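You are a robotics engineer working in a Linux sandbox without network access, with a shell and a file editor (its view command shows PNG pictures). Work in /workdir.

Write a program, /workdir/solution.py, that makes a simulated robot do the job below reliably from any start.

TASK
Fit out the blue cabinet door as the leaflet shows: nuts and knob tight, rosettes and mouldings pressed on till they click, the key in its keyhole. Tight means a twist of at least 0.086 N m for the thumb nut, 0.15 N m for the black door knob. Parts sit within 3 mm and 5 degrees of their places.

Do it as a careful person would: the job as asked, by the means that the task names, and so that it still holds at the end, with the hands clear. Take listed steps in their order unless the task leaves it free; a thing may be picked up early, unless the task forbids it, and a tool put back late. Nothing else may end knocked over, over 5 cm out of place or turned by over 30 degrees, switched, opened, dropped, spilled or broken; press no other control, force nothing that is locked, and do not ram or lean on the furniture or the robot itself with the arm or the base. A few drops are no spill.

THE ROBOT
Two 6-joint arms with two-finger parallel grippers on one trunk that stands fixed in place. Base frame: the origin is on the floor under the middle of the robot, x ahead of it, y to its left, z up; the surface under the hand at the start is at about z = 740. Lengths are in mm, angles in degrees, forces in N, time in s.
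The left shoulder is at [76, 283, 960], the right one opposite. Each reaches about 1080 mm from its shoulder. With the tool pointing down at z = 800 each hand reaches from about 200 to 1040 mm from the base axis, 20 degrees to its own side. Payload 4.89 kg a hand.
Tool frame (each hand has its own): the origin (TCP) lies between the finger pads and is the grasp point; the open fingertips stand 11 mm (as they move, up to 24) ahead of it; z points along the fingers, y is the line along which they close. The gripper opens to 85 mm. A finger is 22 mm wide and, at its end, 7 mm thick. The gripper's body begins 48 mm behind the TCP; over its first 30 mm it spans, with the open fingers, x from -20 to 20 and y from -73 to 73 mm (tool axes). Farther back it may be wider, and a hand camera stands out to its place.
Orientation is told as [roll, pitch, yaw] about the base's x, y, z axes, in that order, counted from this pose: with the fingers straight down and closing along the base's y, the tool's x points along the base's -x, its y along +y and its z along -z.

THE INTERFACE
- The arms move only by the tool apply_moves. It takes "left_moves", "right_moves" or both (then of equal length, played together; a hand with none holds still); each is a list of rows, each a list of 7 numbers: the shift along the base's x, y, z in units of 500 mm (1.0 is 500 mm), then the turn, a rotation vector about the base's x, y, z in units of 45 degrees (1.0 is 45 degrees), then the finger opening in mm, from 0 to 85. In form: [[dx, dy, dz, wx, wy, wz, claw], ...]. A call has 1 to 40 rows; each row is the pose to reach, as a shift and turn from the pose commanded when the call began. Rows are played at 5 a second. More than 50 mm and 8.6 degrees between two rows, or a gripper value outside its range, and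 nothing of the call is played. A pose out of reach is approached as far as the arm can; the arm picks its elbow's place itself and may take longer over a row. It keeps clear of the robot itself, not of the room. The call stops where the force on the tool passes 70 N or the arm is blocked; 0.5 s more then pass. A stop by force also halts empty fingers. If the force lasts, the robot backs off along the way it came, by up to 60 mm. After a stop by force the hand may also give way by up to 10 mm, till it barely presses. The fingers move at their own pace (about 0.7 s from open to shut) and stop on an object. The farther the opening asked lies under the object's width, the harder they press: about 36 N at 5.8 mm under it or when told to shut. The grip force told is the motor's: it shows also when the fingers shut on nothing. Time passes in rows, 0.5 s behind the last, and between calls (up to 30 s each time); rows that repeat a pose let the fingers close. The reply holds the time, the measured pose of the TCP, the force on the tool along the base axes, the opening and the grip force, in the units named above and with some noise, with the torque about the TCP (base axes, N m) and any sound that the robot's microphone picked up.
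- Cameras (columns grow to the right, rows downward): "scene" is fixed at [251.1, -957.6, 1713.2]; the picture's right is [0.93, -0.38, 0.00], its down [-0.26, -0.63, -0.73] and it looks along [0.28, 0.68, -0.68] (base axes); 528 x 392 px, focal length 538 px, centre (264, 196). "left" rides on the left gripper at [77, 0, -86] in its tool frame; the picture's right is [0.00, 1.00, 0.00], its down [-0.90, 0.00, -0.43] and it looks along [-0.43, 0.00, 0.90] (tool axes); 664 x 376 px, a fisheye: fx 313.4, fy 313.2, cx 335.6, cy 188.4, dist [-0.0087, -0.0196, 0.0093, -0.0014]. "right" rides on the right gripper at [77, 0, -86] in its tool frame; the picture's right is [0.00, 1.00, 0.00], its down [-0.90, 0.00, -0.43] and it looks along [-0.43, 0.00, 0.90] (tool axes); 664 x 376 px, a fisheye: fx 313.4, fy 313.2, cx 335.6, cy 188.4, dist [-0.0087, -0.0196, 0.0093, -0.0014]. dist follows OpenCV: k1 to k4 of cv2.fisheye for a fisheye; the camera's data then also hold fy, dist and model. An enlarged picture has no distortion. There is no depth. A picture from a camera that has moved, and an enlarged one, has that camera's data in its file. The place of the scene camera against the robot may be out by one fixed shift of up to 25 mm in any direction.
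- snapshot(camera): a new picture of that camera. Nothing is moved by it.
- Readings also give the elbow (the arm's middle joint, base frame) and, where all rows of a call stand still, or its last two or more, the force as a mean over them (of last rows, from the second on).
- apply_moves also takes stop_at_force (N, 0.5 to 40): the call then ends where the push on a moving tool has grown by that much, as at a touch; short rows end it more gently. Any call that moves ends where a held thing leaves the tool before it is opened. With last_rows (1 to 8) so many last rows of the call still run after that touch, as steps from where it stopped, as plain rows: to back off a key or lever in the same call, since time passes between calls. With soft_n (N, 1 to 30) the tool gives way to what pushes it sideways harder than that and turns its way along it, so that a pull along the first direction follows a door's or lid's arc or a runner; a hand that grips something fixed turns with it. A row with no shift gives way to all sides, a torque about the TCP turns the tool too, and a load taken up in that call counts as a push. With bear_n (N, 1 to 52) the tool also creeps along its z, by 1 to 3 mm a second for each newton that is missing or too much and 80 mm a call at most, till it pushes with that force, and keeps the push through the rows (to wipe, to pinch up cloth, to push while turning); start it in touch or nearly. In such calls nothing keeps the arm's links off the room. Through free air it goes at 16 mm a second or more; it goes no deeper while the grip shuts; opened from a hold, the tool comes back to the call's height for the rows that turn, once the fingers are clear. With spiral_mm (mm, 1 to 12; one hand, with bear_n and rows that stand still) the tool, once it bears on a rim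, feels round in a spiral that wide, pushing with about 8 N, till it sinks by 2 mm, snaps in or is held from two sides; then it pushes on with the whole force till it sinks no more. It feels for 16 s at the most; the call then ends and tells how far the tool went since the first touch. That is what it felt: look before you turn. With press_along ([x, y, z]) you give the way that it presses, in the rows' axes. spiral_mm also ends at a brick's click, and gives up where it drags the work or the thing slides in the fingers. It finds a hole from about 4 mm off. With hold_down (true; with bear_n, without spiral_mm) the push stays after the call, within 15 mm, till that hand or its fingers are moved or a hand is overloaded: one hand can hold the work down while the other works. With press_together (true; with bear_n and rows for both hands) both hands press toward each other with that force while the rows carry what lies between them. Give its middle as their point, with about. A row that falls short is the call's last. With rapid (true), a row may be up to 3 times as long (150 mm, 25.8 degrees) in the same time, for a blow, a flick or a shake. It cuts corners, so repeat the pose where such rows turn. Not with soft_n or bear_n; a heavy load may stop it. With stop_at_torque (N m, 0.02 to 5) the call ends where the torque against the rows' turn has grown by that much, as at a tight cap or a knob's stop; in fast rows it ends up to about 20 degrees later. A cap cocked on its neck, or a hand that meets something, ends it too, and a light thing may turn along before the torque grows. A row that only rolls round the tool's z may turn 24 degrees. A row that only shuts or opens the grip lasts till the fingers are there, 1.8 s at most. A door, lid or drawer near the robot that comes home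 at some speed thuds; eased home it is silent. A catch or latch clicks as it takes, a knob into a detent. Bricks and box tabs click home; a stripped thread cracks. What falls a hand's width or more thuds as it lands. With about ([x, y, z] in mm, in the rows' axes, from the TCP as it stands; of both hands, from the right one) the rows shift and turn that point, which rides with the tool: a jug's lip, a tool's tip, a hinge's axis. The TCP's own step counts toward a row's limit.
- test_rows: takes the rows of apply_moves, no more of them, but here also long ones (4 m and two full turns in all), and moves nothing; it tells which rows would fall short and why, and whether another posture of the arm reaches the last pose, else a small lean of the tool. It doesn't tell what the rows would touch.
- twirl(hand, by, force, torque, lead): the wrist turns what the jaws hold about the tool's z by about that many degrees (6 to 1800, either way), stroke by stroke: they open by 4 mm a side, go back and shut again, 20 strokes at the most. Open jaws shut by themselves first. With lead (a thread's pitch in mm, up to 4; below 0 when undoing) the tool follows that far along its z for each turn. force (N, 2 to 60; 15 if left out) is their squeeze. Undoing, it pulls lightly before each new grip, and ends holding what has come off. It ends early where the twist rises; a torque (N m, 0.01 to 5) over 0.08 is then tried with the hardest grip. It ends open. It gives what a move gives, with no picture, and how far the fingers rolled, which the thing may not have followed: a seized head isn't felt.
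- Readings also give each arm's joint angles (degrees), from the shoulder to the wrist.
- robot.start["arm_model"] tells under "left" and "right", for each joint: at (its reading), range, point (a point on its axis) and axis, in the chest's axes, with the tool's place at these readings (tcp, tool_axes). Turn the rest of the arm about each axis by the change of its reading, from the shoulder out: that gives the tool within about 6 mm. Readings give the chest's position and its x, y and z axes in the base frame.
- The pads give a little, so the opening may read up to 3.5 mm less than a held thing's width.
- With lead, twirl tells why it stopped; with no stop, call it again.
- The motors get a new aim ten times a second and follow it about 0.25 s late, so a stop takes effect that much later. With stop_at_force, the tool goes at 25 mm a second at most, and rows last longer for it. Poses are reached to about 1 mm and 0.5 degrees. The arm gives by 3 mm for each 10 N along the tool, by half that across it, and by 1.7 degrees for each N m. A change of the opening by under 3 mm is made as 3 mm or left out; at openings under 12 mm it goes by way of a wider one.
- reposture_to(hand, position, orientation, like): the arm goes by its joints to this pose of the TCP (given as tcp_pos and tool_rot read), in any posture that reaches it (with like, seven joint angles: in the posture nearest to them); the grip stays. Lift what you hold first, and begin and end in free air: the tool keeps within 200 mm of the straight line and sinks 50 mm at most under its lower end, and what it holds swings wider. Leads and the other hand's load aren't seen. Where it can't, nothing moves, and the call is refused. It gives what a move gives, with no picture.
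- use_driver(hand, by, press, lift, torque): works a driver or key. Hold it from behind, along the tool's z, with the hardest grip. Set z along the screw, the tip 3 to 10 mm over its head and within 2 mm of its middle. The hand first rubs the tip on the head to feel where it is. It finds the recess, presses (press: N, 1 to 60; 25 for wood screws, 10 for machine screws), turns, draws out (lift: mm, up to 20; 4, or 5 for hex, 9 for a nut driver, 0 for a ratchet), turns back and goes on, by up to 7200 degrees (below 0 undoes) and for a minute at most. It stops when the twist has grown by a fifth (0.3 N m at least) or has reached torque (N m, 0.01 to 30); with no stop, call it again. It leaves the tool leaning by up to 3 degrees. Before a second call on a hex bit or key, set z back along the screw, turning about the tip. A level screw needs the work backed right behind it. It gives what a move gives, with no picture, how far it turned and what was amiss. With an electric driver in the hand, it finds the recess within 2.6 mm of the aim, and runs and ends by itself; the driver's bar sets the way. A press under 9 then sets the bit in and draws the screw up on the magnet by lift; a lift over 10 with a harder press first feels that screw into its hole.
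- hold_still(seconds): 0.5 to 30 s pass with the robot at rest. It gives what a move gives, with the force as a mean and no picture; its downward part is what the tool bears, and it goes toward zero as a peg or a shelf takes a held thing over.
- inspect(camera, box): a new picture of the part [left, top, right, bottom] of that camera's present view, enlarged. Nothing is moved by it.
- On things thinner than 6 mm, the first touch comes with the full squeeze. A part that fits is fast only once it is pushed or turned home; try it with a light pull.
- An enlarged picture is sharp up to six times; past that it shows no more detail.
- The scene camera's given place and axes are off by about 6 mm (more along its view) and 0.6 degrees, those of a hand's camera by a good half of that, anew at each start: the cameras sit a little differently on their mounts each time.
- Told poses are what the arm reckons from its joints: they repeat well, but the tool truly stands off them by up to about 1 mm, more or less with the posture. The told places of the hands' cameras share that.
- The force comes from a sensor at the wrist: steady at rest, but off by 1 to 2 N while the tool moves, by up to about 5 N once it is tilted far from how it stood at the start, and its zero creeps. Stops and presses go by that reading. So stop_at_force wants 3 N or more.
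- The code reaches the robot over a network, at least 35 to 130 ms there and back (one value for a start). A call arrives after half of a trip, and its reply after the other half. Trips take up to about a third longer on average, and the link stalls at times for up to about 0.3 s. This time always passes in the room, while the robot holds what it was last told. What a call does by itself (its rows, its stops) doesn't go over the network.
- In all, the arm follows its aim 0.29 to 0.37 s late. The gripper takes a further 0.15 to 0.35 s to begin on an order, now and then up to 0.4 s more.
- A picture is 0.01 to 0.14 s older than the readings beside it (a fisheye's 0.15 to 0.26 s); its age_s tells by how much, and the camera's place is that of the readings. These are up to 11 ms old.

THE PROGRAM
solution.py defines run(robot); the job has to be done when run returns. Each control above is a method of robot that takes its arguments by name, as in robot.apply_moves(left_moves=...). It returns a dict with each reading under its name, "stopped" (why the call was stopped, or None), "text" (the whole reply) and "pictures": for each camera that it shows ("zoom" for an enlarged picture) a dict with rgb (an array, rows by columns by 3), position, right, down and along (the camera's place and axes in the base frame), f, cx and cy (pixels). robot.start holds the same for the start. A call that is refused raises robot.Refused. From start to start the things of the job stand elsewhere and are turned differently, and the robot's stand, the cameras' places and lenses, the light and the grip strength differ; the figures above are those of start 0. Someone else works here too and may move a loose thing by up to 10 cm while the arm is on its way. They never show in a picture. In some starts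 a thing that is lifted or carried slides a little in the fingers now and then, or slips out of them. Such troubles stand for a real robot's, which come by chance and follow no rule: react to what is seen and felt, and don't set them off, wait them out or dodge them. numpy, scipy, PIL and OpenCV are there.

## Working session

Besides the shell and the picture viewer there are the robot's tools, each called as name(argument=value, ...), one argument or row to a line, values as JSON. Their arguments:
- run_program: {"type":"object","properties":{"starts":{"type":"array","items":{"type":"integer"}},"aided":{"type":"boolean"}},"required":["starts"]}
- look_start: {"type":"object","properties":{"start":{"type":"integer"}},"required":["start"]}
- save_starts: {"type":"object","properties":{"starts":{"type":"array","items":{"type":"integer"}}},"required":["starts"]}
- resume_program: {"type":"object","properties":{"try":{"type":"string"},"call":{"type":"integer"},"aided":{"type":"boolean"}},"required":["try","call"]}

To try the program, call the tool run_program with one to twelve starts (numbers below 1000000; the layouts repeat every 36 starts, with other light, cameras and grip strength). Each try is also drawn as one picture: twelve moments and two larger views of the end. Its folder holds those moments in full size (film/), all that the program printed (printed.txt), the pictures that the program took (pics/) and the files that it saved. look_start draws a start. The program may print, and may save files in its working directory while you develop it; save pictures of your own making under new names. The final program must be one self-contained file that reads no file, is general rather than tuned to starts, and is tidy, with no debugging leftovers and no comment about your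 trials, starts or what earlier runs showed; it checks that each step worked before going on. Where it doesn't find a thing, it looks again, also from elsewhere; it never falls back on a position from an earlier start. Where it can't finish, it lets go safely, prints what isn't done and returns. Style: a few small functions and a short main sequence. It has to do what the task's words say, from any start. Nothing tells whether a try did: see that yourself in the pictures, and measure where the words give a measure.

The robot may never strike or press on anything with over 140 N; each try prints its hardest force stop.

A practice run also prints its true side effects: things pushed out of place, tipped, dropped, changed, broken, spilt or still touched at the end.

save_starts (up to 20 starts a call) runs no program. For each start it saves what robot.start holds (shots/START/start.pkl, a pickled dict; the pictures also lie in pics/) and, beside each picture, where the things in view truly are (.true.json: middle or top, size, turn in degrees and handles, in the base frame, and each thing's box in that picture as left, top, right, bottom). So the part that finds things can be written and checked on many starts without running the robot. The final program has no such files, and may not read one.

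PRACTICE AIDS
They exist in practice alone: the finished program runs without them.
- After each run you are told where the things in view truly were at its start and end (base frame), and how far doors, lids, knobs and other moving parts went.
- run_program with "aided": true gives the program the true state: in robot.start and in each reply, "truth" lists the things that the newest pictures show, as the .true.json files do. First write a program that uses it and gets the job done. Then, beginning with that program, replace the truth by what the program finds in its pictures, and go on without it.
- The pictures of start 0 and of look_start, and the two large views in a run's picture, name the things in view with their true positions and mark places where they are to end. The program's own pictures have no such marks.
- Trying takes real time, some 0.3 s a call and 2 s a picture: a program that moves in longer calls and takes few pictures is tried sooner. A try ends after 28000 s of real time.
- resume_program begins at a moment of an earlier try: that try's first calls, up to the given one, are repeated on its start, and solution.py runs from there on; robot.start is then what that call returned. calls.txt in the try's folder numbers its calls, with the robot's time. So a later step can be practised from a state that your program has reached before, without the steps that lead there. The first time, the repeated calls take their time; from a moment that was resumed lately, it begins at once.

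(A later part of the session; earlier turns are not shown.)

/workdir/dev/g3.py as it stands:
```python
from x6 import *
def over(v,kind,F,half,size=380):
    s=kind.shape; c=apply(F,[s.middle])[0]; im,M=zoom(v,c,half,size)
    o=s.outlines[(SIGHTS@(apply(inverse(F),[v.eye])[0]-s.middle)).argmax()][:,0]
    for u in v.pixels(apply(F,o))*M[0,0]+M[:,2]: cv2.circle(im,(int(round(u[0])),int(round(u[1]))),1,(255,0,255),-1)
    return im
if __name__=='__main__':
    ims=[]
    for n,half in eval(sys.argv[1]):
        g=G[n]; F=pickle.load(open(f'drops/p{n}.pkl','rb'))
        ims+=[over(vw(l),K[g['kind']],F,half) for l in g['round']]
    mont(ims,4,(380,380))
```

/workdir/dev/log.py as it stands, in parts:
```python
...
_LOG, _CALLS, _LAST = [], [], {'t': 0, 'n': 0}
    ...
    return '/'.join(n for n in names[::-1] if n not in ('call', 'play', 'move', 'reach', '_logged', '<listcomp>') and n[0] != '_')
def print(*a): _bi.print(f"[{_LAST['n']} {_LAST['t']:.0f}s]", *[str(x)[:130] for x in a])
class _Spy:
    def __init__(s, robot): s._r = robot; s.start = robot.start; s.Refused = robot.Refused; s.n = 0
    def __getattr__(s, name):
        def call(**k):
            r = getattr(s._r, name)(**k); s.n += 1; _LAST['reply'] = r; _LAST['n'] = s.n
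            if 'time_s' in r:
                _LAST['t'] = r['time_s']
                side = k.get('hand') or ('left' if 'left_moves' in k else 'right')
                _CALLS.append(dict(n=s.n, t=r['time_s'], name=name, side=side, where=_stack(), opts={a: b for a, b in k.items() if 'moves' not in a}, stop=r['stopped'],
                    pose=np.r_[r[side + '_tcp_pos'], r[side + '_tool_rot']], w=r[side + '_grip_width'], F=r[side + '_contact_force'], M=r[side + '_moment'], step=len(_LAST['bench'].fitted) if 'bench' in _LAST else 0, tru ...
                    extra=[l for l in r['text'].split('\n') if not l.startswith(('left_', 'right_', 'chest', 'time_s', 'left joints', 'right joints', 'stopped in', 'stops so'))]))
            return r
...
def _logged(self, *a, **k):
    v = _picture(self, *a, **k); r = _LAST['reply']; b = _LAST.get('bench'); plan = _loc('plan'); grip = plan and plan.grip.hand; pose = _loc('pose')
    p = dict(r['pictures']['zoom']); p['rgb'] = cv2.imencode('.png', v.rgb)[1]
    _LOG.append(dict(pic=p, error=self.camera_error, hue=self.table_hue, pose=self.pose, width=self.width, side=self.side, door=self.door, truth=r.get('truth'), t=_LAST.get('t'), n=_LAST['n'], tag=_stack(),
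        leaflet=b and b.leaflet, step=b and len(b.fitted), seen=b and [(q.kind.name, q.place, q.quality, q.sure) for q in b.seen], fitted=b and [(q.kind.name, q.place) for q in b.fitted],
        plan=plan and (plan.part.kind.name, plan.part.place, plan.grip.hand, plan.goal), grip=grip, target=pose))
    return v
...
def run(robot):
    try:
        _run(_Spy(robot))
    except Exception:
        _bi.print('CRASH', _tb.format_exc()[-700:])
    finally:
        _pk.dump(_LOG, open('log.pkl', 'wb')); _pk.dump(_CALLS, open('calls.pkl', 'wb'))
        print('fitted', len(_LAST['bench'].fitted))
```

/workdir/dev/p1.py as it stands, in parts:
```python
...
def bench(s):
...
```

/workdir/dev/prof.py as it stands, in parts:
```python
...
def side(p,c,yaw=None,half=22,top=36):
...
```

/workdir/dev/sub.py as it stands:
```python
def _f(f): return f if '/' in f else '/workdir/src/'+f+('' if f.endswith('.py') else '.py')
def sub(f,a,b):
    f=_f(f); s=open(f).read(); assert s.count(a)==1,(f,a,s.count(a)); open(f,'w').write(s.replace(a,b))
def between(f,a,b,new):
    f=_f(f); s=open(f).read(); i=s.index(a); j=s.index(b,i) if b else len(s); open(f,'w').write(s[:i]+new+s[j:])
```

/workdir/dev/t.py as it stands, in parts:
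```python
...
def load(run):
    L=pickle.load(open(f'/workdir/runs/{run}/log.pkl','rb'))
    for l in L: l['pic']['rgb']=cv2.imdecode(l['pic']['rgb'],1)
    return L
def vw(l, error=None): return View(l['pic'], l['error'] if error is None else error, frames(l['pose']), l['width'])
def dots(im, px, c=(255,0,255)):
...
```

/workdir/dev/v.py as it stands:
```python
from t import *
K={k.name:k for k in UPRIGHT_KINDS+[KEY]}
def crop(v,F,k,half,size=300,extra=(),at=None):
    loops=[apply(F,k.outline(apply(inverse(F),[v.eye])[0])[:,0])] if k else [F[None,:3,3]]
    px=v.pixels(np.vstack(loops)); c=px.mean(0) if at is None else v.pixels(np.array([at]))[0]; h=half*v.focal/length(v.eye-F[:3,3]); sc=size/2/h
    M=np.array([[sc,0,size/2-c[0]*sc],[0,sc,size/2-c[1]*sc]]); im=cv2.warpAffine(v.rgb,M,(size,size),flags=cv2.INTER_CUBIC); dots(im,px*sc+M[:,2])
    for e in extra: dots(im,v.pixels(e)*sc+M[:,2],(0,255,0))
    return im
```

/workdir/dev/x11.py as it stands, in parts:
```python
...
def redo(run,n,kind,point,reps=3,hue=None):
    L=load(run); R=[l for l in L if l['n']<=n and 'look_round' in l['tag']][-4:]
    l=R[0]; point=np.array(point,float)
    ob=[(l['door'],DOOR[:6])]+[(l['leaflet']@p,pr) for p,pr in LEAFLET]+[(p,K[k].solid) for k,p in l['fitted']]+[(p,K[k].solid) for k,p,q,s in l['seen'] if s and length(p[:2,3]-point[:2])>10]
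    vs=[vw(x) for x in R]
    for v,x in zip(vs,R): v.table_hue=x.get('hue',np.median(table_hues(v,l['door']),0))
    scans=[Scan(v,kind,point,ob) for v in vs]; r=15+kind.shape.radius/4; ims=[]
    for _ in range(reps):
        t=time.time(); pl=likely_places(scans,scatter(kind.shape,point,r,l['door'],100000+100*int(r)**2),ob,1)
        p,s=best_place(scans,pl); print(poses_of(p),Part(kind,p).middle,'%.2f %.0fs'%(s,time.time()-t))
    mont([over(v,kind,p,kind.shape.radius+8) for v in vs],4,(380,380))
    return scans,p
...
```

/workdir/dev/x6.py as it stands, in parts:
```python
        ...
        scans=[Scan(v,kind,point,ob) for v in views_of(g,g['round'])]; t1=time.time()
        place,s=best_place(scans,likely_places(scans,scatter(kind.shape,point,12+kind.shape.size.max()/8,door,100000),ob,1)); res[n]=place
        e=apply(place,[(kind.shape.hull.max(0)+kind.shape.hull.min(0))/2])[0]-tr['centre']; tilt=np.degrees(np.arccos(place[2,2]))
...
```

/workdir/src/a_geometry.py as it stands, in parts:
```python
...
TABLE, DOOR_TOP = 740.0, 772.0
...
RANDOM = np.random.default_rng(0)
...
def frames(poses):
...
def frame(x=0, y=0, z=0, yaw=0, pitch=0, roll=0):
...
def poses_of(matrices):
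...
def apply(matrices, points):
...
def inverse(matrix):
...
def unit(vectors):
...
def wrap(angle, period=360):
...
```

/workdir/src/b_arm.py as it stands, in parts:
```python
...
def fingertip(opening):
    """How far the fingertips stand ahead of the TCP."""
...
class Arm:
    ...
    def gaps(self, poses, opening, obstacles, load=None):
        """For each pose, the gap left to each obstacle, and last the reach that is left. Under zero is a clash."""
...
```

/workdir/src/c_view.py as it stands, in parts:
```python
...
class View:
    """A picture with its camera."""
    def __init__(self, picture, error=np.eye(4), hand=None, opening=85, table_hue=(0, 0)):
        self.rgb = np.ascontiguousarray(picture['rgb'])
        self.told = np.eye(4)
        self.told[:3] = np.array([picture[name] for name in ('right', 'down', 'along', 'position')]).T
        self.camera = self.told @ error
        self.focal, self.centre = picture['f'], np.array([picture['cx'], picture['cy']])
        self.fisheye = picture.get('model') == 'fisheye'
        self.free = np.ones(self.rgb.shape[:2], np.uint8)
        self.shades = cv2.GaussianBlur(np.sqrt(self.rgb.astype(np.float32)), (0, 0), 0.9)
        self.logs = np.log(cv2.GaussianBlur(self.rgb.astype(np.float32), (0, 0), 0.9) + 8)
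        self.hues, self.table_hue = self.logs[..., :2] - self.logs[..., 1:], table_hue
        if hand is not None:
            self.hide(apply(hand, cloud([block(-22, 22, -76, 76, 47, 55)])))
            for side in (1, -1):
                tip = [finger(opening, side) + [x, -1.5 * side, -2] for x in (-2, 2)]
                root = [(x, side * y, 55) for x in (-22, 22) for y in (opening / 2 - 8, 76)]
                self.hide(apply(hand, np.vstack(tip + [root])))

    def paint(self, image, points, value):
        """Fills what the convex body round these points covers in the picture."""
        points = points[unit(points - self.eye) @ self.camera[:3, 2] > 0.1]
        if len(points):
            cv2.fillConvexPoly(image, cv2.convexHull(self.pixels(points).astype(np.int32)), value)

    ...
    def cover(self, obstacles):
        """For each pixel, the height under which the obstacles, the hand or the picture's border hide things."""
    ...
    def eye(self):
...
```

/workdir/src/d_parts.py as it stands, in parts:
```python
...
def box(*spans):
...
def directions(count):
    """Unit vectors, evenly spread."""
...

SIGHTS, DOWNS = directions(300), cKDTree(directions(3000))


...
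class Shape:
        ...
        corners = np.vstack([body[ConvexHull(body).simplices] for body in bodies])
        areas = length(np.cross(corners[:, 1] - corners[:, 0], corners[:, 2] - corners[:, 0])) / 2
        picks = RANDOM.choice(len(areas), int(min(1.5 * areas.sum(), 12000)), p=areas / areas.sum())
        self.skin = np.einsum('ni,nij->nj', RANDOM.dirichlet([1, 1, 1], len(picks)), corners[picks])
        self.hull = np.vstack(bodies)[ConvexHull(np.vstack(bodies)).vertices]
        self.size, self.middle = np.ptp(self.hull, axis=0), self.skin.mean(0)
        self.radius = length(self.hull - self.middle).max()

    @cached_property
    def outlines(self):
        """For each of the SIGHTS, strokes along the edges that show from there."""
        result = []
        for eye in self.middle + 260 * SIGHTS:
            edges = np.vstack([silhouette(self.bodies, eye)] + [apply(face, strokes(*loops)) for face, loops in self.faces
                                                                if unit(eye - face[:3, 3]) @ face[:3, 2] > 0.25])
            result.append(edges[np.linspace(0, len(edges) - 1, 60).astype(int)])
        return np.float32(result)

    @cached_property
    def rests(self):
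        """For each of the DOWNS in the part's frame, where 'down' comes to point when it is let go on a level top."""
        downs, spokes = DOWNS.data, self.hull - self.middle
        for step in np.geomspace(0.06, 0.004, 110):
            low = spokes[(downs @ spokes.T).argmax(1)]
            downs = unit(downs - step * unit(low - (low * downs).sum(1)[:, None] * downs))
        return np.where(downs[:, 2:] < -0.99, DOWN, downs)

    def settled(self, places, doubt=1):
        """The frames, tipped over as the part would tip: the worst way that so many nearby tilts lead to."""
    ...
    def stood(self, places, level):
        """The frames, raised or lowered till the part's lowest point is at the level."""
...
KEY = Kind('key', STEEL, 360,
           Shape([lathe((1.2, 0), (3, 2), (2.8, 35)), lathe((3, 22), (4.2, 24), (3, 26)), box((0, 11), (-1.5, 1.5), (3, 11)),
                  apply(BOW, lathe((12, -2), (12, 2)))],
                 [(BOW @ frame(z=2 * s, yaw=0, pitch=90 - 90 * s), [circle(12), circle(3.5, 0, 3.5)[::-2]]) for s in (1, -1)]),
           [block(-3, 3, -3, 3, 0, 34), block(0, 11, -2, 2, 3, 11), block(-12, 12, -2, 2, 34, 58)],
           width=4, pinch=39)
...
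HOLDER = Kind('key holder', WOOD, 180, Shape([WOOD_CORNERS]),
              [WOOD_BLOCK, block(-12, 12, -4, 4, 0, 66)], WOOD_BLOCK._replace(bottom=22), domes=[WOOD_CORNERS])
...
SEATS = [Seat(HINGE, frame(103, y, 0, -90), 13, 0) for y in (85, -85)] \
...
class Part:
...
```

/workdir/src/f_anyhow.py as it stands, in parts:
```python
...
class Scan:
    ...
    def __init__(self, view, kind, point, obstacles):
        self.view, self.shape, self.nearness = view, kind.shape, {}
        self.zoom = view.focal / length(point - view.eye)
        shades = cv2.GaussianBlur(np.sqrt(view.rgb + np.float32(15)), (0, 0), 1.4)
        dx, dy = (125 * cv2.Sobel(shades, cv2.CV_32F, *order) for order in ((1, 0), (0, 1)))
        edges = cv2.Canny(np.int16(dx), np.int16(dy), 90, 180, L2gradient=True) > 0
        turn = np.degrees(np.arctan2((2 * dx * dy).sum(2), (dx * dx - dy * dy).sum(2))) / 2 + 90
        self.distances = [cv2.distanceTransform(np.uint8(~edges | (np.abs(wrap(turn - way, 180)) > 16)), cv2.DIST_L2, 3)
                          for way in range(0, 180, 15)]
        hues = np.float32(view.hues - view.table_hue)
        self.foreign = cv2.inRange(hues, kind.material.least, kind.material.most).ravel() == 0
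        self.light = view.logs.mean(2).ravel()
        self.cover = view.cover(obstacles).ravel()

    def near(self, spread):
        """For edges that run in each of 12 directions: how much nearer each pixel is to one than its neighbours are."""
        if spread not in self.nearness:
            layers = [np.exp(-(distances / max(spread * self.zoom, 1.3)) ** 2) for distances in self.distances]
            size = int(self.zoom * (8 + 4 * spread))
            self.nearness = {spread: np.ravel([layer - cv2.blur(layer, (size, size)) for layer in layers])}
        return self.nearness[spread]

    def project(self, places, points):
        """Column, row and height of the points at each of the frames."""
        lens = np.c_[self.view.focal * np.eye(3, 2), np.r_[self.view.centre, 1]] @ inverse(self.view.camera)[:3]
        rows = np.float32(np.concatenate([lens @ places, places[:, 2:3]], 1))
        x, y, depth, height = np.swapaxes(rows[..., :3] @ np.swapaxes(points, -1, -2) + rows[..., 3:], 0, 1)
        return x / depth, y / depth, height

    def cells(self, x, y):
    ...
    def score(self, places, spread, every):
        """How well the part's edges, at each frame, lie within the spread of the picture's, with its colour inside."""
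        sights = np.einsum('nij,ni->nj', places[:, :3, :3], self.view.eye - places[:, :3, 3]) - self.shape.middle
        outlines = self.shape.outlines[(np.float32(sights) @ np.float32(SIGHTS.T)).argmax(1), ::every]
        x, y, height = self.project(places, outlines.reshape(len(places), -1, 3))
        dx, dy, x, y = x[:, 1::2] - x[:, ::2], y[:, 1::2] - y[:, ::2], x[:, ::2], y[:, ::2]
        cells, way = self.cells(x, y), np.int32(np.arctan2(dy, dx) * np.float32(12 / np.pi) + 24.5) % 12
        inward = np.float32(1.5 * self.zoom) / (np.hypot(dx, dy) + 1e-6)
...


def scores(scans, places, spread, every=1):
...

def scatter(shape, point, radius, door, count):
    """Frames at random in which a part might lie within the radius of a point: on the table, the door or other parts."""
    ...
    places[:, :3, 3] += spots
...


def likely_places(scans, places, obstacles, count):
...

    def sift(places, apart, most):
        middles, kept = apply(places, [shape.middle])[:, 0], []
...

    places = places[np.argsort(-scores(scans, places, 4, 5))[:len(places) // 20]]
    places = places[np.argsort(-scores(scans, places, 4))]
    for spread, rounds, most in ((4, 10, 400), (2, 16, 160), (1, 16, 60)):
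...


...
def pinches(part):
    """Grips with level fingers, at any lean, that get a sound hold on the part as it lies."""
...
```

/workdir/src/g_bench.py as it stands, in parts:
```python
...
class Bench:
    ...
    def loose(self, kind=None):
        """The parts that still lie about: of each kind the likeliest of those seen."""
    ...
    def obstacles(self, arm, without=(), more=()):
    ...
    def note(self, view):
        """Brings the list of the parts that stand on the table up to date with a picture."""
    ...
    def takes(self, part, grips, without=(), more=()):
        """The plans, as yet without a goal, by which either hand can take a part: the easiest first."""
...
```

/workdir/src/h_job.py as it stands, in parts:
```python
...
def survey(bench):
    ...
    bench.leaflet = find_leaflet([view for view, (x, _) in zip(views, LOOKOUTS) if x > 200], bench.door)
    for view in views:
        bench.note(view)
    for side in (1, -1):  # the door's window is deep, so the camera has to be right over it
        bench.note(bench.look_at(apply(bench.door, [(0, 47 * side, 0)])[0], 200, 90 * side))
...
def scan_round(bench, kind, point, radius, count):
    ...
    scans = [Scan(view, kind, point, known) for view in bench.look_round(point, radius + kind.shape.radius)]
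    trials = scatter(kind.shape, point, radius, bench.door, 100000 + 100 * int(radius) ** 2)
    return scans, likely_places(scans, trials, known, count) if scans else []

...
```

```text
truly, at the start (base frame, mm): brass hinge middle [686.0, 268.0, 746.0], turned 163.0 degrees; brass hinge middle [503.0, 337.0, 746.0], turned 141.0 degrees; knob backplate middle [948.0, 319.0, 744.0], turned -111.0 degrees; stencilled panel middle [562.0, -307.0, 749.0], turned 74.0 degrees; cabinet key middle [876.0, 323.0, 777.0], turned -106.0 degrees; thumb nut middle [783.0, 171.0, 750.0], turned 169.0 degrees; thumb nut middle [910.0, 2.0, 750.0], turned 77.0 degrees; thumb nut middle [627.0, 424.0, 750.0], turned 81.0 degrees; thumb nut middle [757.0, 276.0, 750.0], turned -168.0 degrees; black door knob middle [880.0, 207.0, 756.0], turned 135.0 degrees; carved rosette middle [757.0, 13.0, 748.0], turned 111.0 degrees; carved rosette middle [778.0, -51.0, 748.0], turned -136.0 degrees; carved rosette middle [801.0, 368.0, 748.0], turned 175.0 degrees; carved rosette middle [843.0, 467.0, 748.0], turned -15.0 degrees; long moulding middle [797.0, -334.0, 746.0], turned -103.0 degrees; long moulding middle [918.0, -443.0, 746.0], turned 98.0 degrees
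truly, at the end (base frame, mm): brass hinge middle [874.0, -125.0, 778.0], turned -90.0 degrees; brass hinge middle [873.0, 44.0, 778.0], turned -90.0 degrees; knob backplate middle [673.0, -40.0, 776.0], turned -111.0 degrees; stencilled panel middle [770.0, -40.0, 776.0], turned 90.0 degrees; cabinet key middle [592.0, -15.0, 743.0], turned 90.0 degrees; thumb nut middle [867.0, -147.0, 790.0], turned -131.0 degrees; thumb nut middle [867.0, 23.0, 790.0], turned -5.0 degrees; thumb nut middle [867.0, -103.0, 790.0], turned 51.0 degrees; thumb nut middle [867.0, 67.0, 790.0], turned -167.0 degrees; black door knob middle [674.0, -40.0, 803.0], turned -148.0 degrees; carved rosette middle [834.0, -142.0, 780.0], turned 44.0 degrees; carved rosette middle [706.0, 62.0, 780.0], turned -168.0 degrees; carved rosette middle [834.0, 62.0, 780.0], turned 170.0 degrees; carved rosette middle [706.0, -142.0, 780.0], turned 119.0 degrees; long moulding middle [834.0, -40.0, 779.0], turned -90.0 degrees; long moulding middle [706.0, -40.0, 779.0], turned -90.0 degrees
] put_down key
[1442 2725s] examine key [570. -66. 744.] (array([569.9, -65.9, 744.1]), 'tilt 90 q 0.62')
[1451 2749s] put_down key
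[1471 2777s] examine key [595. -66. 744.] (array([595.9, -66. , 744.1]), 'tilt 90 q 0.65')
[1481 2803s] put_down key
[1501 2831s] examine key [570. -91. 744.] (array([570.5, -90.2, 744.2]), 'tilt 90 q 0.61')
[1511 2856s] put_down key
[1531 2884s] examine key [570. -16. 744.] (array([569.8, -15.7, 744.1]), 'tilt 90 q 0.62')
[1541 2914s] put_down key
[1561 2947s] examine key [595. -41. 744.] (array([594.6, -39.9, 744.2]), 'tilt 90 q 0.64')
[1572 2978s] put_down key
[1593 3013s] examine key [595. -66. 744.] (array([595.6, -65.9, 744.2]), 'tilt 90 q 0.61')
[1604 3044s] put_down key
[1625 3078s] examine key [570. -41. 744.] (array([570.4, -40.6, 743.5]), 'tilt 90 q 0.63')
[1634 3103s] put_down key
[1654 3134s] examine key [570. -66. 744.] (array([570.3, -65.5, 744.1]), 'tilt 90 q 0.60')
[1664 3161s] put_down key
[1684 3190s] examine key [570. -16. 744.] (array([570.2, -15.6, 744.2]), 'tilt 89 q 0.62')
[1694 3218s] put_down key
[1716 3253s] examine key [570.   9. 744.] (array([569.9,   9.9, 744.1]), 'tilt 90 q 0.62')
[1725 3281s] the key is not in the fingers as it should be
[1728 3285s] search key
[1755 3347s] examine key [600.  16. 744.] (array([599.8,  15.9, 744.1]), 'tilt 90 q 0.63')
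[1764 3371s] put_down key
[1785 3406s] examine key [595. -41. 744.] (array([595. , -41.9, 744.2]), 'tilt 90 q 0.63')
[1795 3437s] put_down key
[1816 3470s] examine key [570. -91. 744.] (array([569.7, -91.2, 743.4]), 'tilt 90 q 0.64')
[1827 3502s] put_down key
[1848 3535s] examine key [570. -66. 744.] (array([570.1, -66.6, 744.1]), 'tilt 90 q 0.68')
[1858 3563s] put_down key
[1878 3591s] examine key [570. -41. 744.] (array([569.7, -40. , 744.1]), 'tilt 90 q 0.66')
[1889 3622s] put_down key
[1910 3655s] examine key [595. -16. 744.] (array([594.5, -16. , 744.1]), 'tilt 90 q 0.61')
[1919 3682s] put_down key
[1939 3713s] examine key [595. -41. 744.] (array([595.3, -40.4, 744.1]), 'tilt 90 q 0.71')
[1949 3741s] put_down key
[1969 3770s] examine key [595. -91. 744.] (array([594.2, -90.2, 744.1]), 'tilt 90 q 0.68')
[1979 3798s] put_down key
[2000 3830s] examine key [570. -41. 744.] (array([569.8, -41. , 744.1]), 'tilt 90 q 0.61')
[2011 3863s] put_down key
[2031 3894s] examine key [570.   9. 744.] (array([569.3,   8.3, 743.3]), 'tilt 90 q 0.63')
[2041 3921s] put_down key
[2049 3935s] Stopped: a key could not be fitted. Not fitted: key
[2051 3939s] fitted 17

start 5: the program did not end by itself; ended at 439 s after 238 calls; force stops 0; side effects: none; picture: runs/023_start5/film.png
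truly, at the start (base frame, mm): brass hinge middle [557.0, 9.0, 746.0], turned -172.0 degrees; brass hinge middle [764.0, 464.0, 746.0], turned -106.0 degrees; knob backplate middle [577.0, 116.0, 744.0], turned 151.0 degrees; stencilled panel middle [466.0, -220.0, 749.0], turned -153.0 degrees; cabinet key middle [844.0, 280.0, 777.0], turned -65.0 degrees; thumb nut middle [454.0, 335.0, 750.0], turned -162.0 degrees; thumb nut middle [685.0, 212.0, 750.0], turned -53.0 degrees; thumb nut middle [717.0, 34.0, 750.0], turned 28.0 degrees; thumb nut middle [493.0, 178.0, 750.0], turned -113.0 degrees; black door knob middle [717.0, -77.0, 756.0], turned -168.0 degrees; carved rosette middle [979.0, 356.0, 748.0], turned 63.0 degrees; carved rosette middle [803.0, 134.0, 748.0], turned -95.0 degrees; carved rosette middle [895.0, 383.0, 748.0], turned 99.0 degrees; carved rosette middle [740.0, 346.0, 748.0], turned -59.0 degrees; long moulding middle [700.0, -351.0, 746.0], turned -80.0 degrees; long moulding middle [1033.0, -366.0, 746.0], turned -110.0 degrees
truly, at the end (base frame, mm): brass hinge middle [823.0, 45.0, 778.0], turned -90.0 degrees; brass hinge middle [825.0, -148.0, 776.0], turned -114.0 degrees; knob backplate middle [577.0, 116.0, 744.0], turned 151.0 degrees; stencilled panel middle [466.0, -220.0, 749.0], turned -153.0 degrees; cabinet key middle [844.0, 280.0, 777.0], turned -65.0 degrees; thumb nut middle [454.0, 335.0, 750.0], turned -162.0 degrees; thumb nut middle [685.0, 212.0, 750.0], turned -53.0 degrees; thumb nut middle [717.0, 34.0, 750.0], turned 28.0 degrees; thumb nut middle [493.0, 178.0, 750.0], turned -113.0 degrees; black door knob middle [717.0, -77.0, 756.0], turned -168.0 degrees; carved rosette middle [979.0, 356.0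, 748.0], turned 63.0 degrees; carved rosette middle [803.0, 134.0, 748.0], turned -95.0 degrees; carved rosette middle [895.0, 383.0, 748.0], turned 99.0 degrees; carved rosette middle [740.0, 346.0, 748.0], turned -59.0 degrees; long moulding middle [700.0, -351.0, 746.0], turned -80.0 degrees; long moulding middle [1033.0, -366.0, 746.0], turned -110.0 degrees
[84 126s] survey hi0.90 hi0.87 th1.03 th0.96 th0.95 th0.86 ba1.02 kn0.85 pa0.90 ro0.98 ro0.96 ro0.95 ro0.94 sh1.03 sh0.80 lo1.03 lo1.03 ke0.83 | 
[113 180s] put_down hinge
[134 216s] examine hinge [519. -40. 743.] (array([519.5, -40.6, 743.2]), 'tilt 0 q 0.57')
[147 250s] INJECTED drop of hinge at [ 840. -125.  857.]
[147 250s] search hinge
[173 304s] examine hinge [ 822. -136.  783.] (array([ 822.7, -136.5,  782.8]), 'tilt 27 q 0.55')
[182 329s] put_down hinge
[202 360s] examine hinge [544. -40. 743.] (array([543.9, -39.4, 743.2]), 'tilt 0 q 0.55')
[213 389s] the right arm was stopped in row 7 (right hand): the held thing left the tool; the commanded pose is now the measured one
[213 389s] search hinge

start 6: the program ran to its end; ended at 3538 s after 1898 calls; force stops 0; side effects: none; picture: runs/023_start6/film.png
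truly, at the start (base frame, mm): brass hinge middle [467.0, 374.0, 746.0], turned -167.0 degrees; brass hinge middle [835.0, 456.0, 746.0], turned -52.0 degrees; knob backplate middle [570.0, 291.0, 744.0], turned -105.0 degrees; stencilled panel middle [380.0, -119.0, 749.0], turned 51.0 degrees; cabinet key middle [650.0, 430.0, 777.0], turned -109.0 degrees; thumb nut middle [411.0, 97.0, 750.0], turned 128.0 degrees; thumb nut middle [594.0, 533.0, 750.0], turned -54.0 degrees; thumb nut middle [378.0, 225.0, 750.0], turned -171.0 degrees; thumb nut middle [370.0, 139.0, 750.0], turned -18.0 degrees; black door knob middle [743.0, 333.0, 756.0], turned 165.0 degrees; carved rosette middle [755.0, -29.0, 748.0], turned 116.0 degrees; carved rosette middle [398.0, 489.0, 748.0], turned -170.0 degrees; carved rosette middle [760.0, 399.0, 748.0], turned 19.0 degrees; carved rosette middle [669.0, 280.0, 748.0], turned -36.0 degrees; long moulding middle [625.0, -211.0, 746.0], turned -65.0 degrees; long moulding middle [887.0, -308.0, 746.0], turned 64.0 degrees
truly, at the end (base frame, mm): brass hinge middle [723.0, 145.0, 778.0], turned -91.0 degrees; brass hinge middle [723.0, -25.0, 778.0], turned -91.0 degrees; knob backplate middle [524.0, 59.0, 776.0], turned -106.0 degrees; stencilled panel middle [620.0, 60.0, 776.0], turned 90.0 degrees; cabinet key middle [444.0, 12.0, 743.0], turned 30.0 degrees; thumb nut middle [717.0, 167.0, 790.0], turned 127.0 degrees; thumb nut middle [717.0, -47.0, 790.0], turned -55.0 degrees; thumb nut middle [717.0, -3.0, 790.0], turned -170.0 degrees; thumb nut middle [717.0, 123.0, 790.0], turned -18.0 degrees; black door knob middle [524.0, 60.0, 803.0], turned 165.0 degrees; carved rosette middle [684.0, -42.0, 780.0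], turned 149.0 degrees; carved rosette middle [556.0, -42.0, 780.0], turned -121.0 degrees; carved rosette middle [684.0, 162.0, 780.0], turned 6.0 degrees; carved rosette middle [556.0, 162.0, 780.0], turned -78.0 degrees; long moulding middle [684.0, 60.0, 779.0], turned 90.0 degrees; long moulding middle [556.0, 60.0, 779.0], turned 90.0 degrees
ray([420.7,  59.3, 744.2]), 'tilt 90 q 0.65')
[1267 2349s] put_down key
[1288 2381s] examine key [420.  35. 744.] (array([421.9,  33.4, 744.2]), 'tilt 90 q 0.66')
[1298 2407s] put_down key
[1318 2434s] examine key [445.  60. 744.] (array([445.3,  59. , 744.2]), 'tilt 89 q 0.65')
[1329 2460s] put_down key
[1350 2494s] examine key [445.  35. 744.] (array([446.2,  32.7, 744.1]), 'tilt 90 q 0.63')
[1361 2521s] put_down key
[1382 2551s] examine key [420.  60. 744.] (array([420.3,  58. , 743.2]), 'tilt 90 q 0.64')
[1393 2577s] put_down key
[1414 2609s] examine key [445.  85. 744.] (array([444.7,  83.8, 744.1]), 'tilt 90 q 0.65')
[1425 2635s] put_down key
[1446 2666s] examine key [395.  35. 744.] (array([395.8,  33.2, 744.1]), 'tilt 90 q 0.69')
[1456 2691s] put_down key
[1476 2719s] examine key [445.  85. 744.] (array([445.8,  84.2, 744.1]), 'tilt 90 q 0.65')
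[1486 2743s] put_down key
[1506 2770s] examine key [420.  35. 744.] (array([421.3,  34.4, 744.2]), 'tilt 89 q 0.63')
[1515 2792s] put_down key
[1535 2822s] examine key [420.  60. 744.] (array([421.8,  58.8, 744.1]), 'tilt 90 q 0.61')
[1546 2849s] put_down key
[1567 2879s] examine key [445.  60. 744.] (array([445.8,  58.4, 744.1]), 'tilt 90 q 0.64')
[1577 2905s] put_down key
[1597 2934s] examine key [420.  85. 744.] (array([420.8,  83.6, 743. ]), 'tilt 90 q 0.61')
[1608 2965s] put_down key
[1630 3001s] examine key [445.  60. 744.] (array([444. ,  58.7, 744.2]), 'tilt 89 q 0.60')
[1640 3030s] put_down key
[1660 3060s] examine key [445.  35. 744.] (array([444.4,  33.6, 744.1]), 'tilt 90 q 0.60')
[1671 3091s] put_down key
[1692 3124s] examine key [445.  60. 744.] (array([446.5,  57.1, 744.1]), 'tilt 90 q 0.62')
[1701 3152s] put_down key
[1721 3180s] examine key [420.  85. 744.] (array([421.7,  84.1, 744.2]), 'tilt 90 q 0.62')
[1732 3212s] put_down key
[1752 3243s] examine key [420. 110. 744.] (array([420.1, 109.6, 744.1]), 'tilt 90 q 0.67')
[1762 3275s] put_down key
[1782 3304s] examine key [445.  35. 744.] (array([445.3,  33.8, 743.4]), 'tilt 90 q 0.63')
[1793 3336s] put_down key
[1814 3368s] examine key [445.  85. 744.] (array([445.5,  83.8, 743.3]), 'tilt 89 q 0.62')
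[1825 3399s] put_down key
[1846 3432s] examine key [420.  60. 744.] (array([420.4,  58.5, 744.2]), 'tilt 89 q 0.67')
[1856 3462s] put_down key
[1876 3491s] examine key [421.  10. 744.] (array([420.2,   9.1, 744.1]), 'tilt 90 q 0.62')
[1887 3522s] put_down key
[1895 3534s] Stopped: a key could not be fitted. Not fitted: key
[1898 3538s] fitted 17
```

```bash
cd /workdir/runs; tail -n 3 023_start11/printed.txt 023_start18/printed.txt | cut -c1-200; ls -la --time-style=full-iso 023_start*/printed.txt | awk '{print $7,$9}'; dmesg 2>/dev/null | tail -5; cat /sys/fs/cgroup/memory.events /sys/fs/cgroup/memory.max /sys/fs/cgroup/memory.peak /sys/fs/cgroup/cpu.max 2>/dev/null; free -m; df -h /workdir | tail -1
```

```text
==> 023_start11/printed.txt <==
[84 131s] survey hi0.87 hi0.86 th1.03 th0.98 th0.97 th0.97 ba0.94 kn0.98 pa1.01 ro0.96 ro0.94 ro0.93 ro0.91 sh0.99 sh0.85 lo1.03 lo1.03 ke0.62 | 
[87 139s] drag short moulding
[96 156s] search short moulding

==> 023_start18/printed.txt <==
[84 121s] survey hi0.94 hi0.86 th1.02 th1.00 th0.96 th0.93 ba1.01 kn0.93 pa1.02 ro1.03 ro0.96 ro0.94 ro0.92 sh1.03 sh1.03 lo1.03 lo1.02 ke0.80 | 
[94 140s] the left arm was stopped in row 4 (left hand): the held thing left the tool; the commanded pose is now the measured one
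[97 143s] search hinge
23:56:29.615550771 023_start1/printed.txt
22:31:10.356672880 023_start11/printed.txt
22:31:24.732110702 023_start12/printed.txt
22:52:54.536038776 023_start14/printed.txt
23:11:18.407672529 023_start15/printed.txt
22:29:52.479784169 023_start18/printed.txt
23:41:36.339590887 023_start2/printed.txt
00:02:11.175535432 023_start3/printed.txt
23:00:51.827700668 023_start4/printed.txt
22:38:27.391761045 023_start5/printed.txt
23:52:26.279561699 023_start6/printed.txt
23:04:44.803690205 023_start7/printed.txt
               total        used        free      shared  buff/cache   available
Mem:            3984         390        3226          13         602        3594
Swap:              0           0           0
/dev/vda        252G   11G   71G  13% /
```

```bash
cd /workdir/dev; python - <<'E'
from sub import *
sub('f_anyhow',"""        self.distances = [cv2.distanceTransform(np.uint8(~edges | (np.abs(wrap(turn - way, 180)) > 16)), cv2.DIST_L2, 3)
                          for way in range(0, 180, 15)]
""","""        gaps = (np.uint8(~edges | (np.abs(wrap(turn - way, 180)) > 16)) for way in range(0, 180, 15))
        self.distances = [cv2.convertScaleAbs(cv2.distanceTransform(gap, cv2.DIST_L2, 3), alpha=5) for gap in gaps]
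""")
between('f_anyhow',"    def near(self","    def project",'''    def near(self, spread):
        """For edges that run in each of 12 directions: by how many percent each pixel is nearer to one than its
        neighbours are."""
        if spread not in self.nearness:
            bell = 100 * np.exp(-(np.arange(256, dtype=np.float32) / 5 / max(spread * self.zoom, 1.3)) ** 2, dtype=np.float32)
            layers, size = (bell[distances] for distances in self.distances), int(self.zoom * (8 + 4 * spread))
            self.nearness = {spread: np.ravel([np.int8(np.rint(layer - cv2.blur(layer, (size, size)))) for layer in layers])}
        return self.nearness[spread]

''')
sub('f_anyhow',"merit = self.near(spread)[way * len(self.cover) + cells] \\\n            - np.float32(0.3) * self.foreign[self.cells(x + dy * inward, y - dx * inward)]\n        score = np.where(self.cover[cells] < height[:, ::2] + 3, merit, 0.1).mean(1)",
 "merit = self.near(spread)[way * len(self.cover) + cells] - self.foreign[self.cells(x + dy * inward, y - dx * inward)]\n        score = np.where(self.cover[cells] < height[:, ::2] + 3, merit, 10).mean(1) / 100")
sub('f_anyhow',"self.foreign = cv2.inRange(hues, kind.material.least, kind.material.most).ravel() == 0","self.foreign = np.int8(30) * (cv2.inRange(hues, kind.material.least, kind.material.most).ravel() == 0)")
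between('f_anyhow',"def scatter(","    def sift",'''def scatter(shape, point, radius, door, count=20000):
    """Frames at random in which a part might lie within the radius of a point: on the table, the door or other parts."""
    postures = np.vstack([shape.rests[::10], np.repeat(np.r_[np.eye(3), -np.eye(3)], [15, 15, 15, 15, 15, 90], 0)])
    downs = unit(RANDOM.choice(postures, count) + RANDOM.normal(0, 0.2, (count, 3)) * (RANDOM.random((count, 1)) < 0.4))
    turns = np.c_[np.arctan2(-downs[:, 1], -downs[:, 2]), np.arcsin(downs[:, 0]), RANDOM.uniform(-np.pi, np.pi, count)]
    upturned = np.float32(shape.stood(frames(np.c_[0 * turns, np.degrees(turns)]) @ frame(*-shape.middle), 0))
    for _ in range(5 + int(radius ** 2 / 200)):
        spots = point + RANDOM.uniform(-radius, radius, (count, 3))
        on_door = (np.abs(apply(inverse(door), spots))[:, :2] < (130, 165)).all(1) & (RANDOM.random(count) < 0.7)
        spots[:, 2] = np.where(on_door, DOOR_TOP, TABLE) + RANDOM.uniform(0, 25, count) * (RANDOM.random(count) < 0.3)
        places = upturned.copy()
        places[:, :3, 3] += spots
        yield places


def likely_places(scans, batches, obstacles, count):
    """Rough frames for the part, grown from the best of many, that lie apart and inside no known thing."""
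    shape = scans[0].shape

''')
sub('f_anyhow',"    places = places[np.argsort(-scores(scans, places, 4, 5))[:len(places) // 20]]\n","    places = np.vstack([batch[np.argsort(-scores(scans, batch, 4, 5))[:len(batch) // 20]] for batch in batches])\n")
sub('h_job',"""    trials = scatter(kind.shape, point, radius, bench.door, 100000 + 100 * int(radius) ** 2)
    return scans, likely_places(scans, trials, known, count) if scans else []""","""    return scans, likely_places(scans, scatter(kind.shape, point, radius, bench.door), known, count) if scans else []""")
sub('/workdir/dev/mem.py',"door,1100000)","door)")
sub('/workdir/dev/x6.py',"12+kind.shape.size.max()/8,door,100000)","15+kind.shape.radius/4,door)")
sub('/workdir/dev/x11.py',",100000+100*int(r)**2)",")")
E
sed -i 's/^pl=likely_places(scans,tr,ob,4); /import cProfile,pstats; pr=cProfile.Profile(); pr.enable(); pl=likely_places(scans,tr,ob,4); pr.disable(); pstats.Stats(pr).sort_stats("tottime").print_stats(8); /' mem.py;  OMP_NUM_THREADS=1 OPENBLAS_NUM_THREADS=1 python mem.py | cut -c1-130 | grep -v '^$'
```

```text
import peak 90 now 90 cpu 0.6
(664, 664, 3)
views peak 157 now 158 cpu 0.7
scans peak 219 now 219 cpu 1.7
scatter peak 219 now 219 cpu 1.7
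         1197880 function calls in 14.130 seconds
   Ordered by: internal time
   List reduced from 182 to 8 due to restriction <8>
   ncalls  tottime  percall  cumtime  percall filename:lineno(function)
     2780    6.875    0.002   13.557    0.005 <string>:910(score)
     2908    2.404    0.001    2.910    0.001 <string>:890(project)
    12447    0.672    0.000    0.672    0.000 {method 'reduce' of 'numpy.ufunc' objects}
     2932    0.609    0.000    0.609    0.000 {method 'argmax' of 'numpy.ndarray' objects}
     2780    0.426    0.000    0.426    0.000 {built-in method numpy._core._multiarray_umath.c_einsum}
     5688    0.378    0.000    0.617    0.000 <string>:897(cells)
likely peak 245 now 240 cpu 15.8
best peak 245 now 231 cpu 16.7
```

```bash
cd /workdir/dev; python - <<'E'
from sub import *
sub('d_parts',"SIGHTS, DOWNS = directions(300), cKDTree(directions(3000))","SIGHTS, DOWNS = directions(300), cKDTree(directions(3000))\nNEAREST_SIGHT = cKDTree(SIGHTS).query(unit(box(*[range(-20, 21)] * 3)))[1].reshape(41, 41, 41)")
sub('f_anyhow',"self.shape.outlines[(np.float32(sights) @ np.float32(SIGHTS.T)).argmax(1), ::every]","self.shape.outlines[NEAREST_SIGHT[tuple(np.int32(20.5 + 20 * unit(sights)).T)], ::every]")
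sub('c_view',"""        self.shades = cv2.GaussianBlur(np.sqrt(self.rgb.astype(np.float32)), (0, 0), 0.9)
        self.logs = np.log(cv2.GaussianBlur(self.rgb.astype(np.float32), (0, 0), 0.9) + 8)
        self.hues, self.table_hue = self.logs[..., :2] - self.logs[..., 1:], table_hue
""","""        self.table_hue = table_hue
""")
sub('c_view',"    def paint(self",'''    @cached_property
    def shades(self):
        return cv2.GaussianBlur(np.sqrt(np.float32(self.rgb)), (0, 0), 0.9)

    @cached_property
    def logs(self):
        return np.log(cv2.GaussianBlur(np.float32(self.rgb), (0, 0), 0.9) + 8)

    @property
    def hues(self):
        return self.logs[..., :2] - self.logs[..., 1:]

    def paint(self''')
sub('h_job',"    for view in views:\n        bench.note(view)\n","    while views:\n        bench.note(views.pop(0))\n")
s=open('log.py').read()
s=s.replace("p['rgb'] = cv2.imencode('.png', v.rgb)[1]","p['rgb'] = None")
s=s.replace("""def print(*a): _bi.print(f"[{_LAST['n']} {_LAST['t']:.0f}s]", *[str(x)[:130] for x in a])""","""def print(*a):
    with open('told.txt', 'a') as f: _bi.print(f"[{_LAST['n']} {_LAST['t']:.0f}s]", *[str(x)[:130] for x in a], file=f)""")
s=s.replace("        print('fitted', len(_LAST['bench'].fitted))","        import resource; u = resource.getrusage(resource.RUSAGE_SELF); _bi.print('fitted', len(_LAST['bench'].fitted), 'MB', u.ru_maxrss // 1024, 'cpu', round(u.ru_utime))")
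s=s.replace("truth=r.get('truth'), keys=name=='twirl' and list(r), ","")
open('log.py','w').write(s)
sub('/workdir/dev/t.py',"    for l in L: l['pic']['rgb']=cv2.imdecode(l['pic']['rgb'],1)\n    return L\ndef vw(l, error=None): return View(l['pic'],","""    for l in L: l['run']=run
    return L
def rgb_of(l):
    r=l['pic']['rgb']
    if r is None: return cv2.imread(f"/workdir/runs/{l['run']}/pics/{l['n']:03d}_zoom.png")[...,::-1].copy()
    return r if r.ndim==3 else cv2.imdecode(r,1)
def vw(l, error=None): return View({**l['pic'],'rgb':rgb_of(l)},""")
E
cat > b2.py <<'E'
from b1 import *
def bench_at(run,n):
    L=load(run); l=[l for l in L if l['n']<=n][-1]
    b=Bench.__new__(Bench); b.arms=[Arm(R,'right'),Arm(R,'left')]
    for a in b.arms: a.door=[x for x in L if x['side']==a.side and x['door'] is not None][-1]['door']
    b.door,b.leaflet,b.fixtures=b.arms[1].door,l['leaflet'],[]
    b.fitted=[Part(K[k],p) for k,p in l['fitted']]
    b.stock=Counter(HOLDER if seat.kind is KEY else seat.kind for seat in SEATS[len(b.fitted):]) if len(b.fitted)<17 else Counter([KEY])
    b.seen=[Part(K[k],p,q,s,s and not Part(K[k],p).upright) for k,p,q,s in l['seen']]
    b.duds,b.last_seen,b.held,b.setbacks=[],{},None,0
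    return b,l,L
E
python - <<'E'
from b2 import *
b,l,L=bench_at('023_start1',1408)
print(l['n'],l['tag'], np.abs(rgb_of(l).astype(int)-rgb_of({**l,'pic':{'rgb':None}})).max())
part=b.loose(KEY)[0]; print(poses_of(part.place)); seat=SEATS[-1]
gr=pinches(part); tk=b.takes(part,gr); print(len(gr),len(tk))
seen=set()
for t in tk:
    h=poses_of(part.place@t.grip.hand); goal=t.arm.door@seat.place; g=poses_of(goal@t.grip.hand)
    key=(round(h[4]),round(t.grip.width),round(g[5]/10))
    if key in seen: continue
    seen.add(key)
    ob=b.obstacles(t.arm,[part]); gaps=t.arm.gaps(g,t.grip.opening,ob)[0]
    print(t.arm.side[0],'lean',h[4].round(),'w',round(t.grip.width,1),'tip in key',apply(t.grip.hand,[[0,0,-fingertip(t.grip.width)]])[0].round(),'goal',g[3:].round(),'gap %.1f'%gaps[:-1].min(),gaps[:-1].argmin(),'spare %.0f'%gaps[-1])
E
```

```text
[ WARN:0@0.745] global loadsave.cpp:275 findDecoder imread_('/workdir/runs/023_start1/pics/1404_zoom.png'): can't open/read file: check file path/integrity
Traceback (most recent call last):
  File "<stdin>", line 3, in <module>
  File "/workdir/dev/t.py", line 13, in rgb_of
    if r is None: return cv2.imread(f"/workdir/runs/{l['run']}/pics/{l['n']:03d}_zoom.png")[...,::-1].copy()
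                         ~~~~~~~~~~~~~~~~~~~~~~~~~~~~~~~~~~~~~~~~~~~~~~~~~~~~~~~~~~~~~~~~~~^^^^^^^^^^
TypeError: 'NoneType' object is not subscriptable
```

```bash
cd /workdir/runs/023_start1; ls pics | grep png | sort -n | tr '\n' ' ' | cut -c1-300; echo; ls pics | grep png | sort -n | tail -3; ls pics | wc -l; grep -c inspect calls.txt; grep inspect calls.txt | head -5
```

```text
000_left.png 000_right.png 000_scene.png 006_zoom.png 009_zoom.png 013_zoom.png 017_zoom.png 020_zoom.png 024_zoom.png 029_zoom.png 033_zoom.png 037_zoom.png 041_zoom.png 044_zoom.png 048_zoom.png 053_zoom.png 057_zoom.png 060_zoom.png 064_zoom.png 067_zoom.png 071_zoom.png 076_zoom.png 079_zoom.png

2058_zoom.png
2061_zoom.png
2066_zoom.png
672
333
5 10.2 s inspect
8 12.6 s inspect
11 15.5 s inspect
14 19.8 s inspect
17 24.7 s inspect
```

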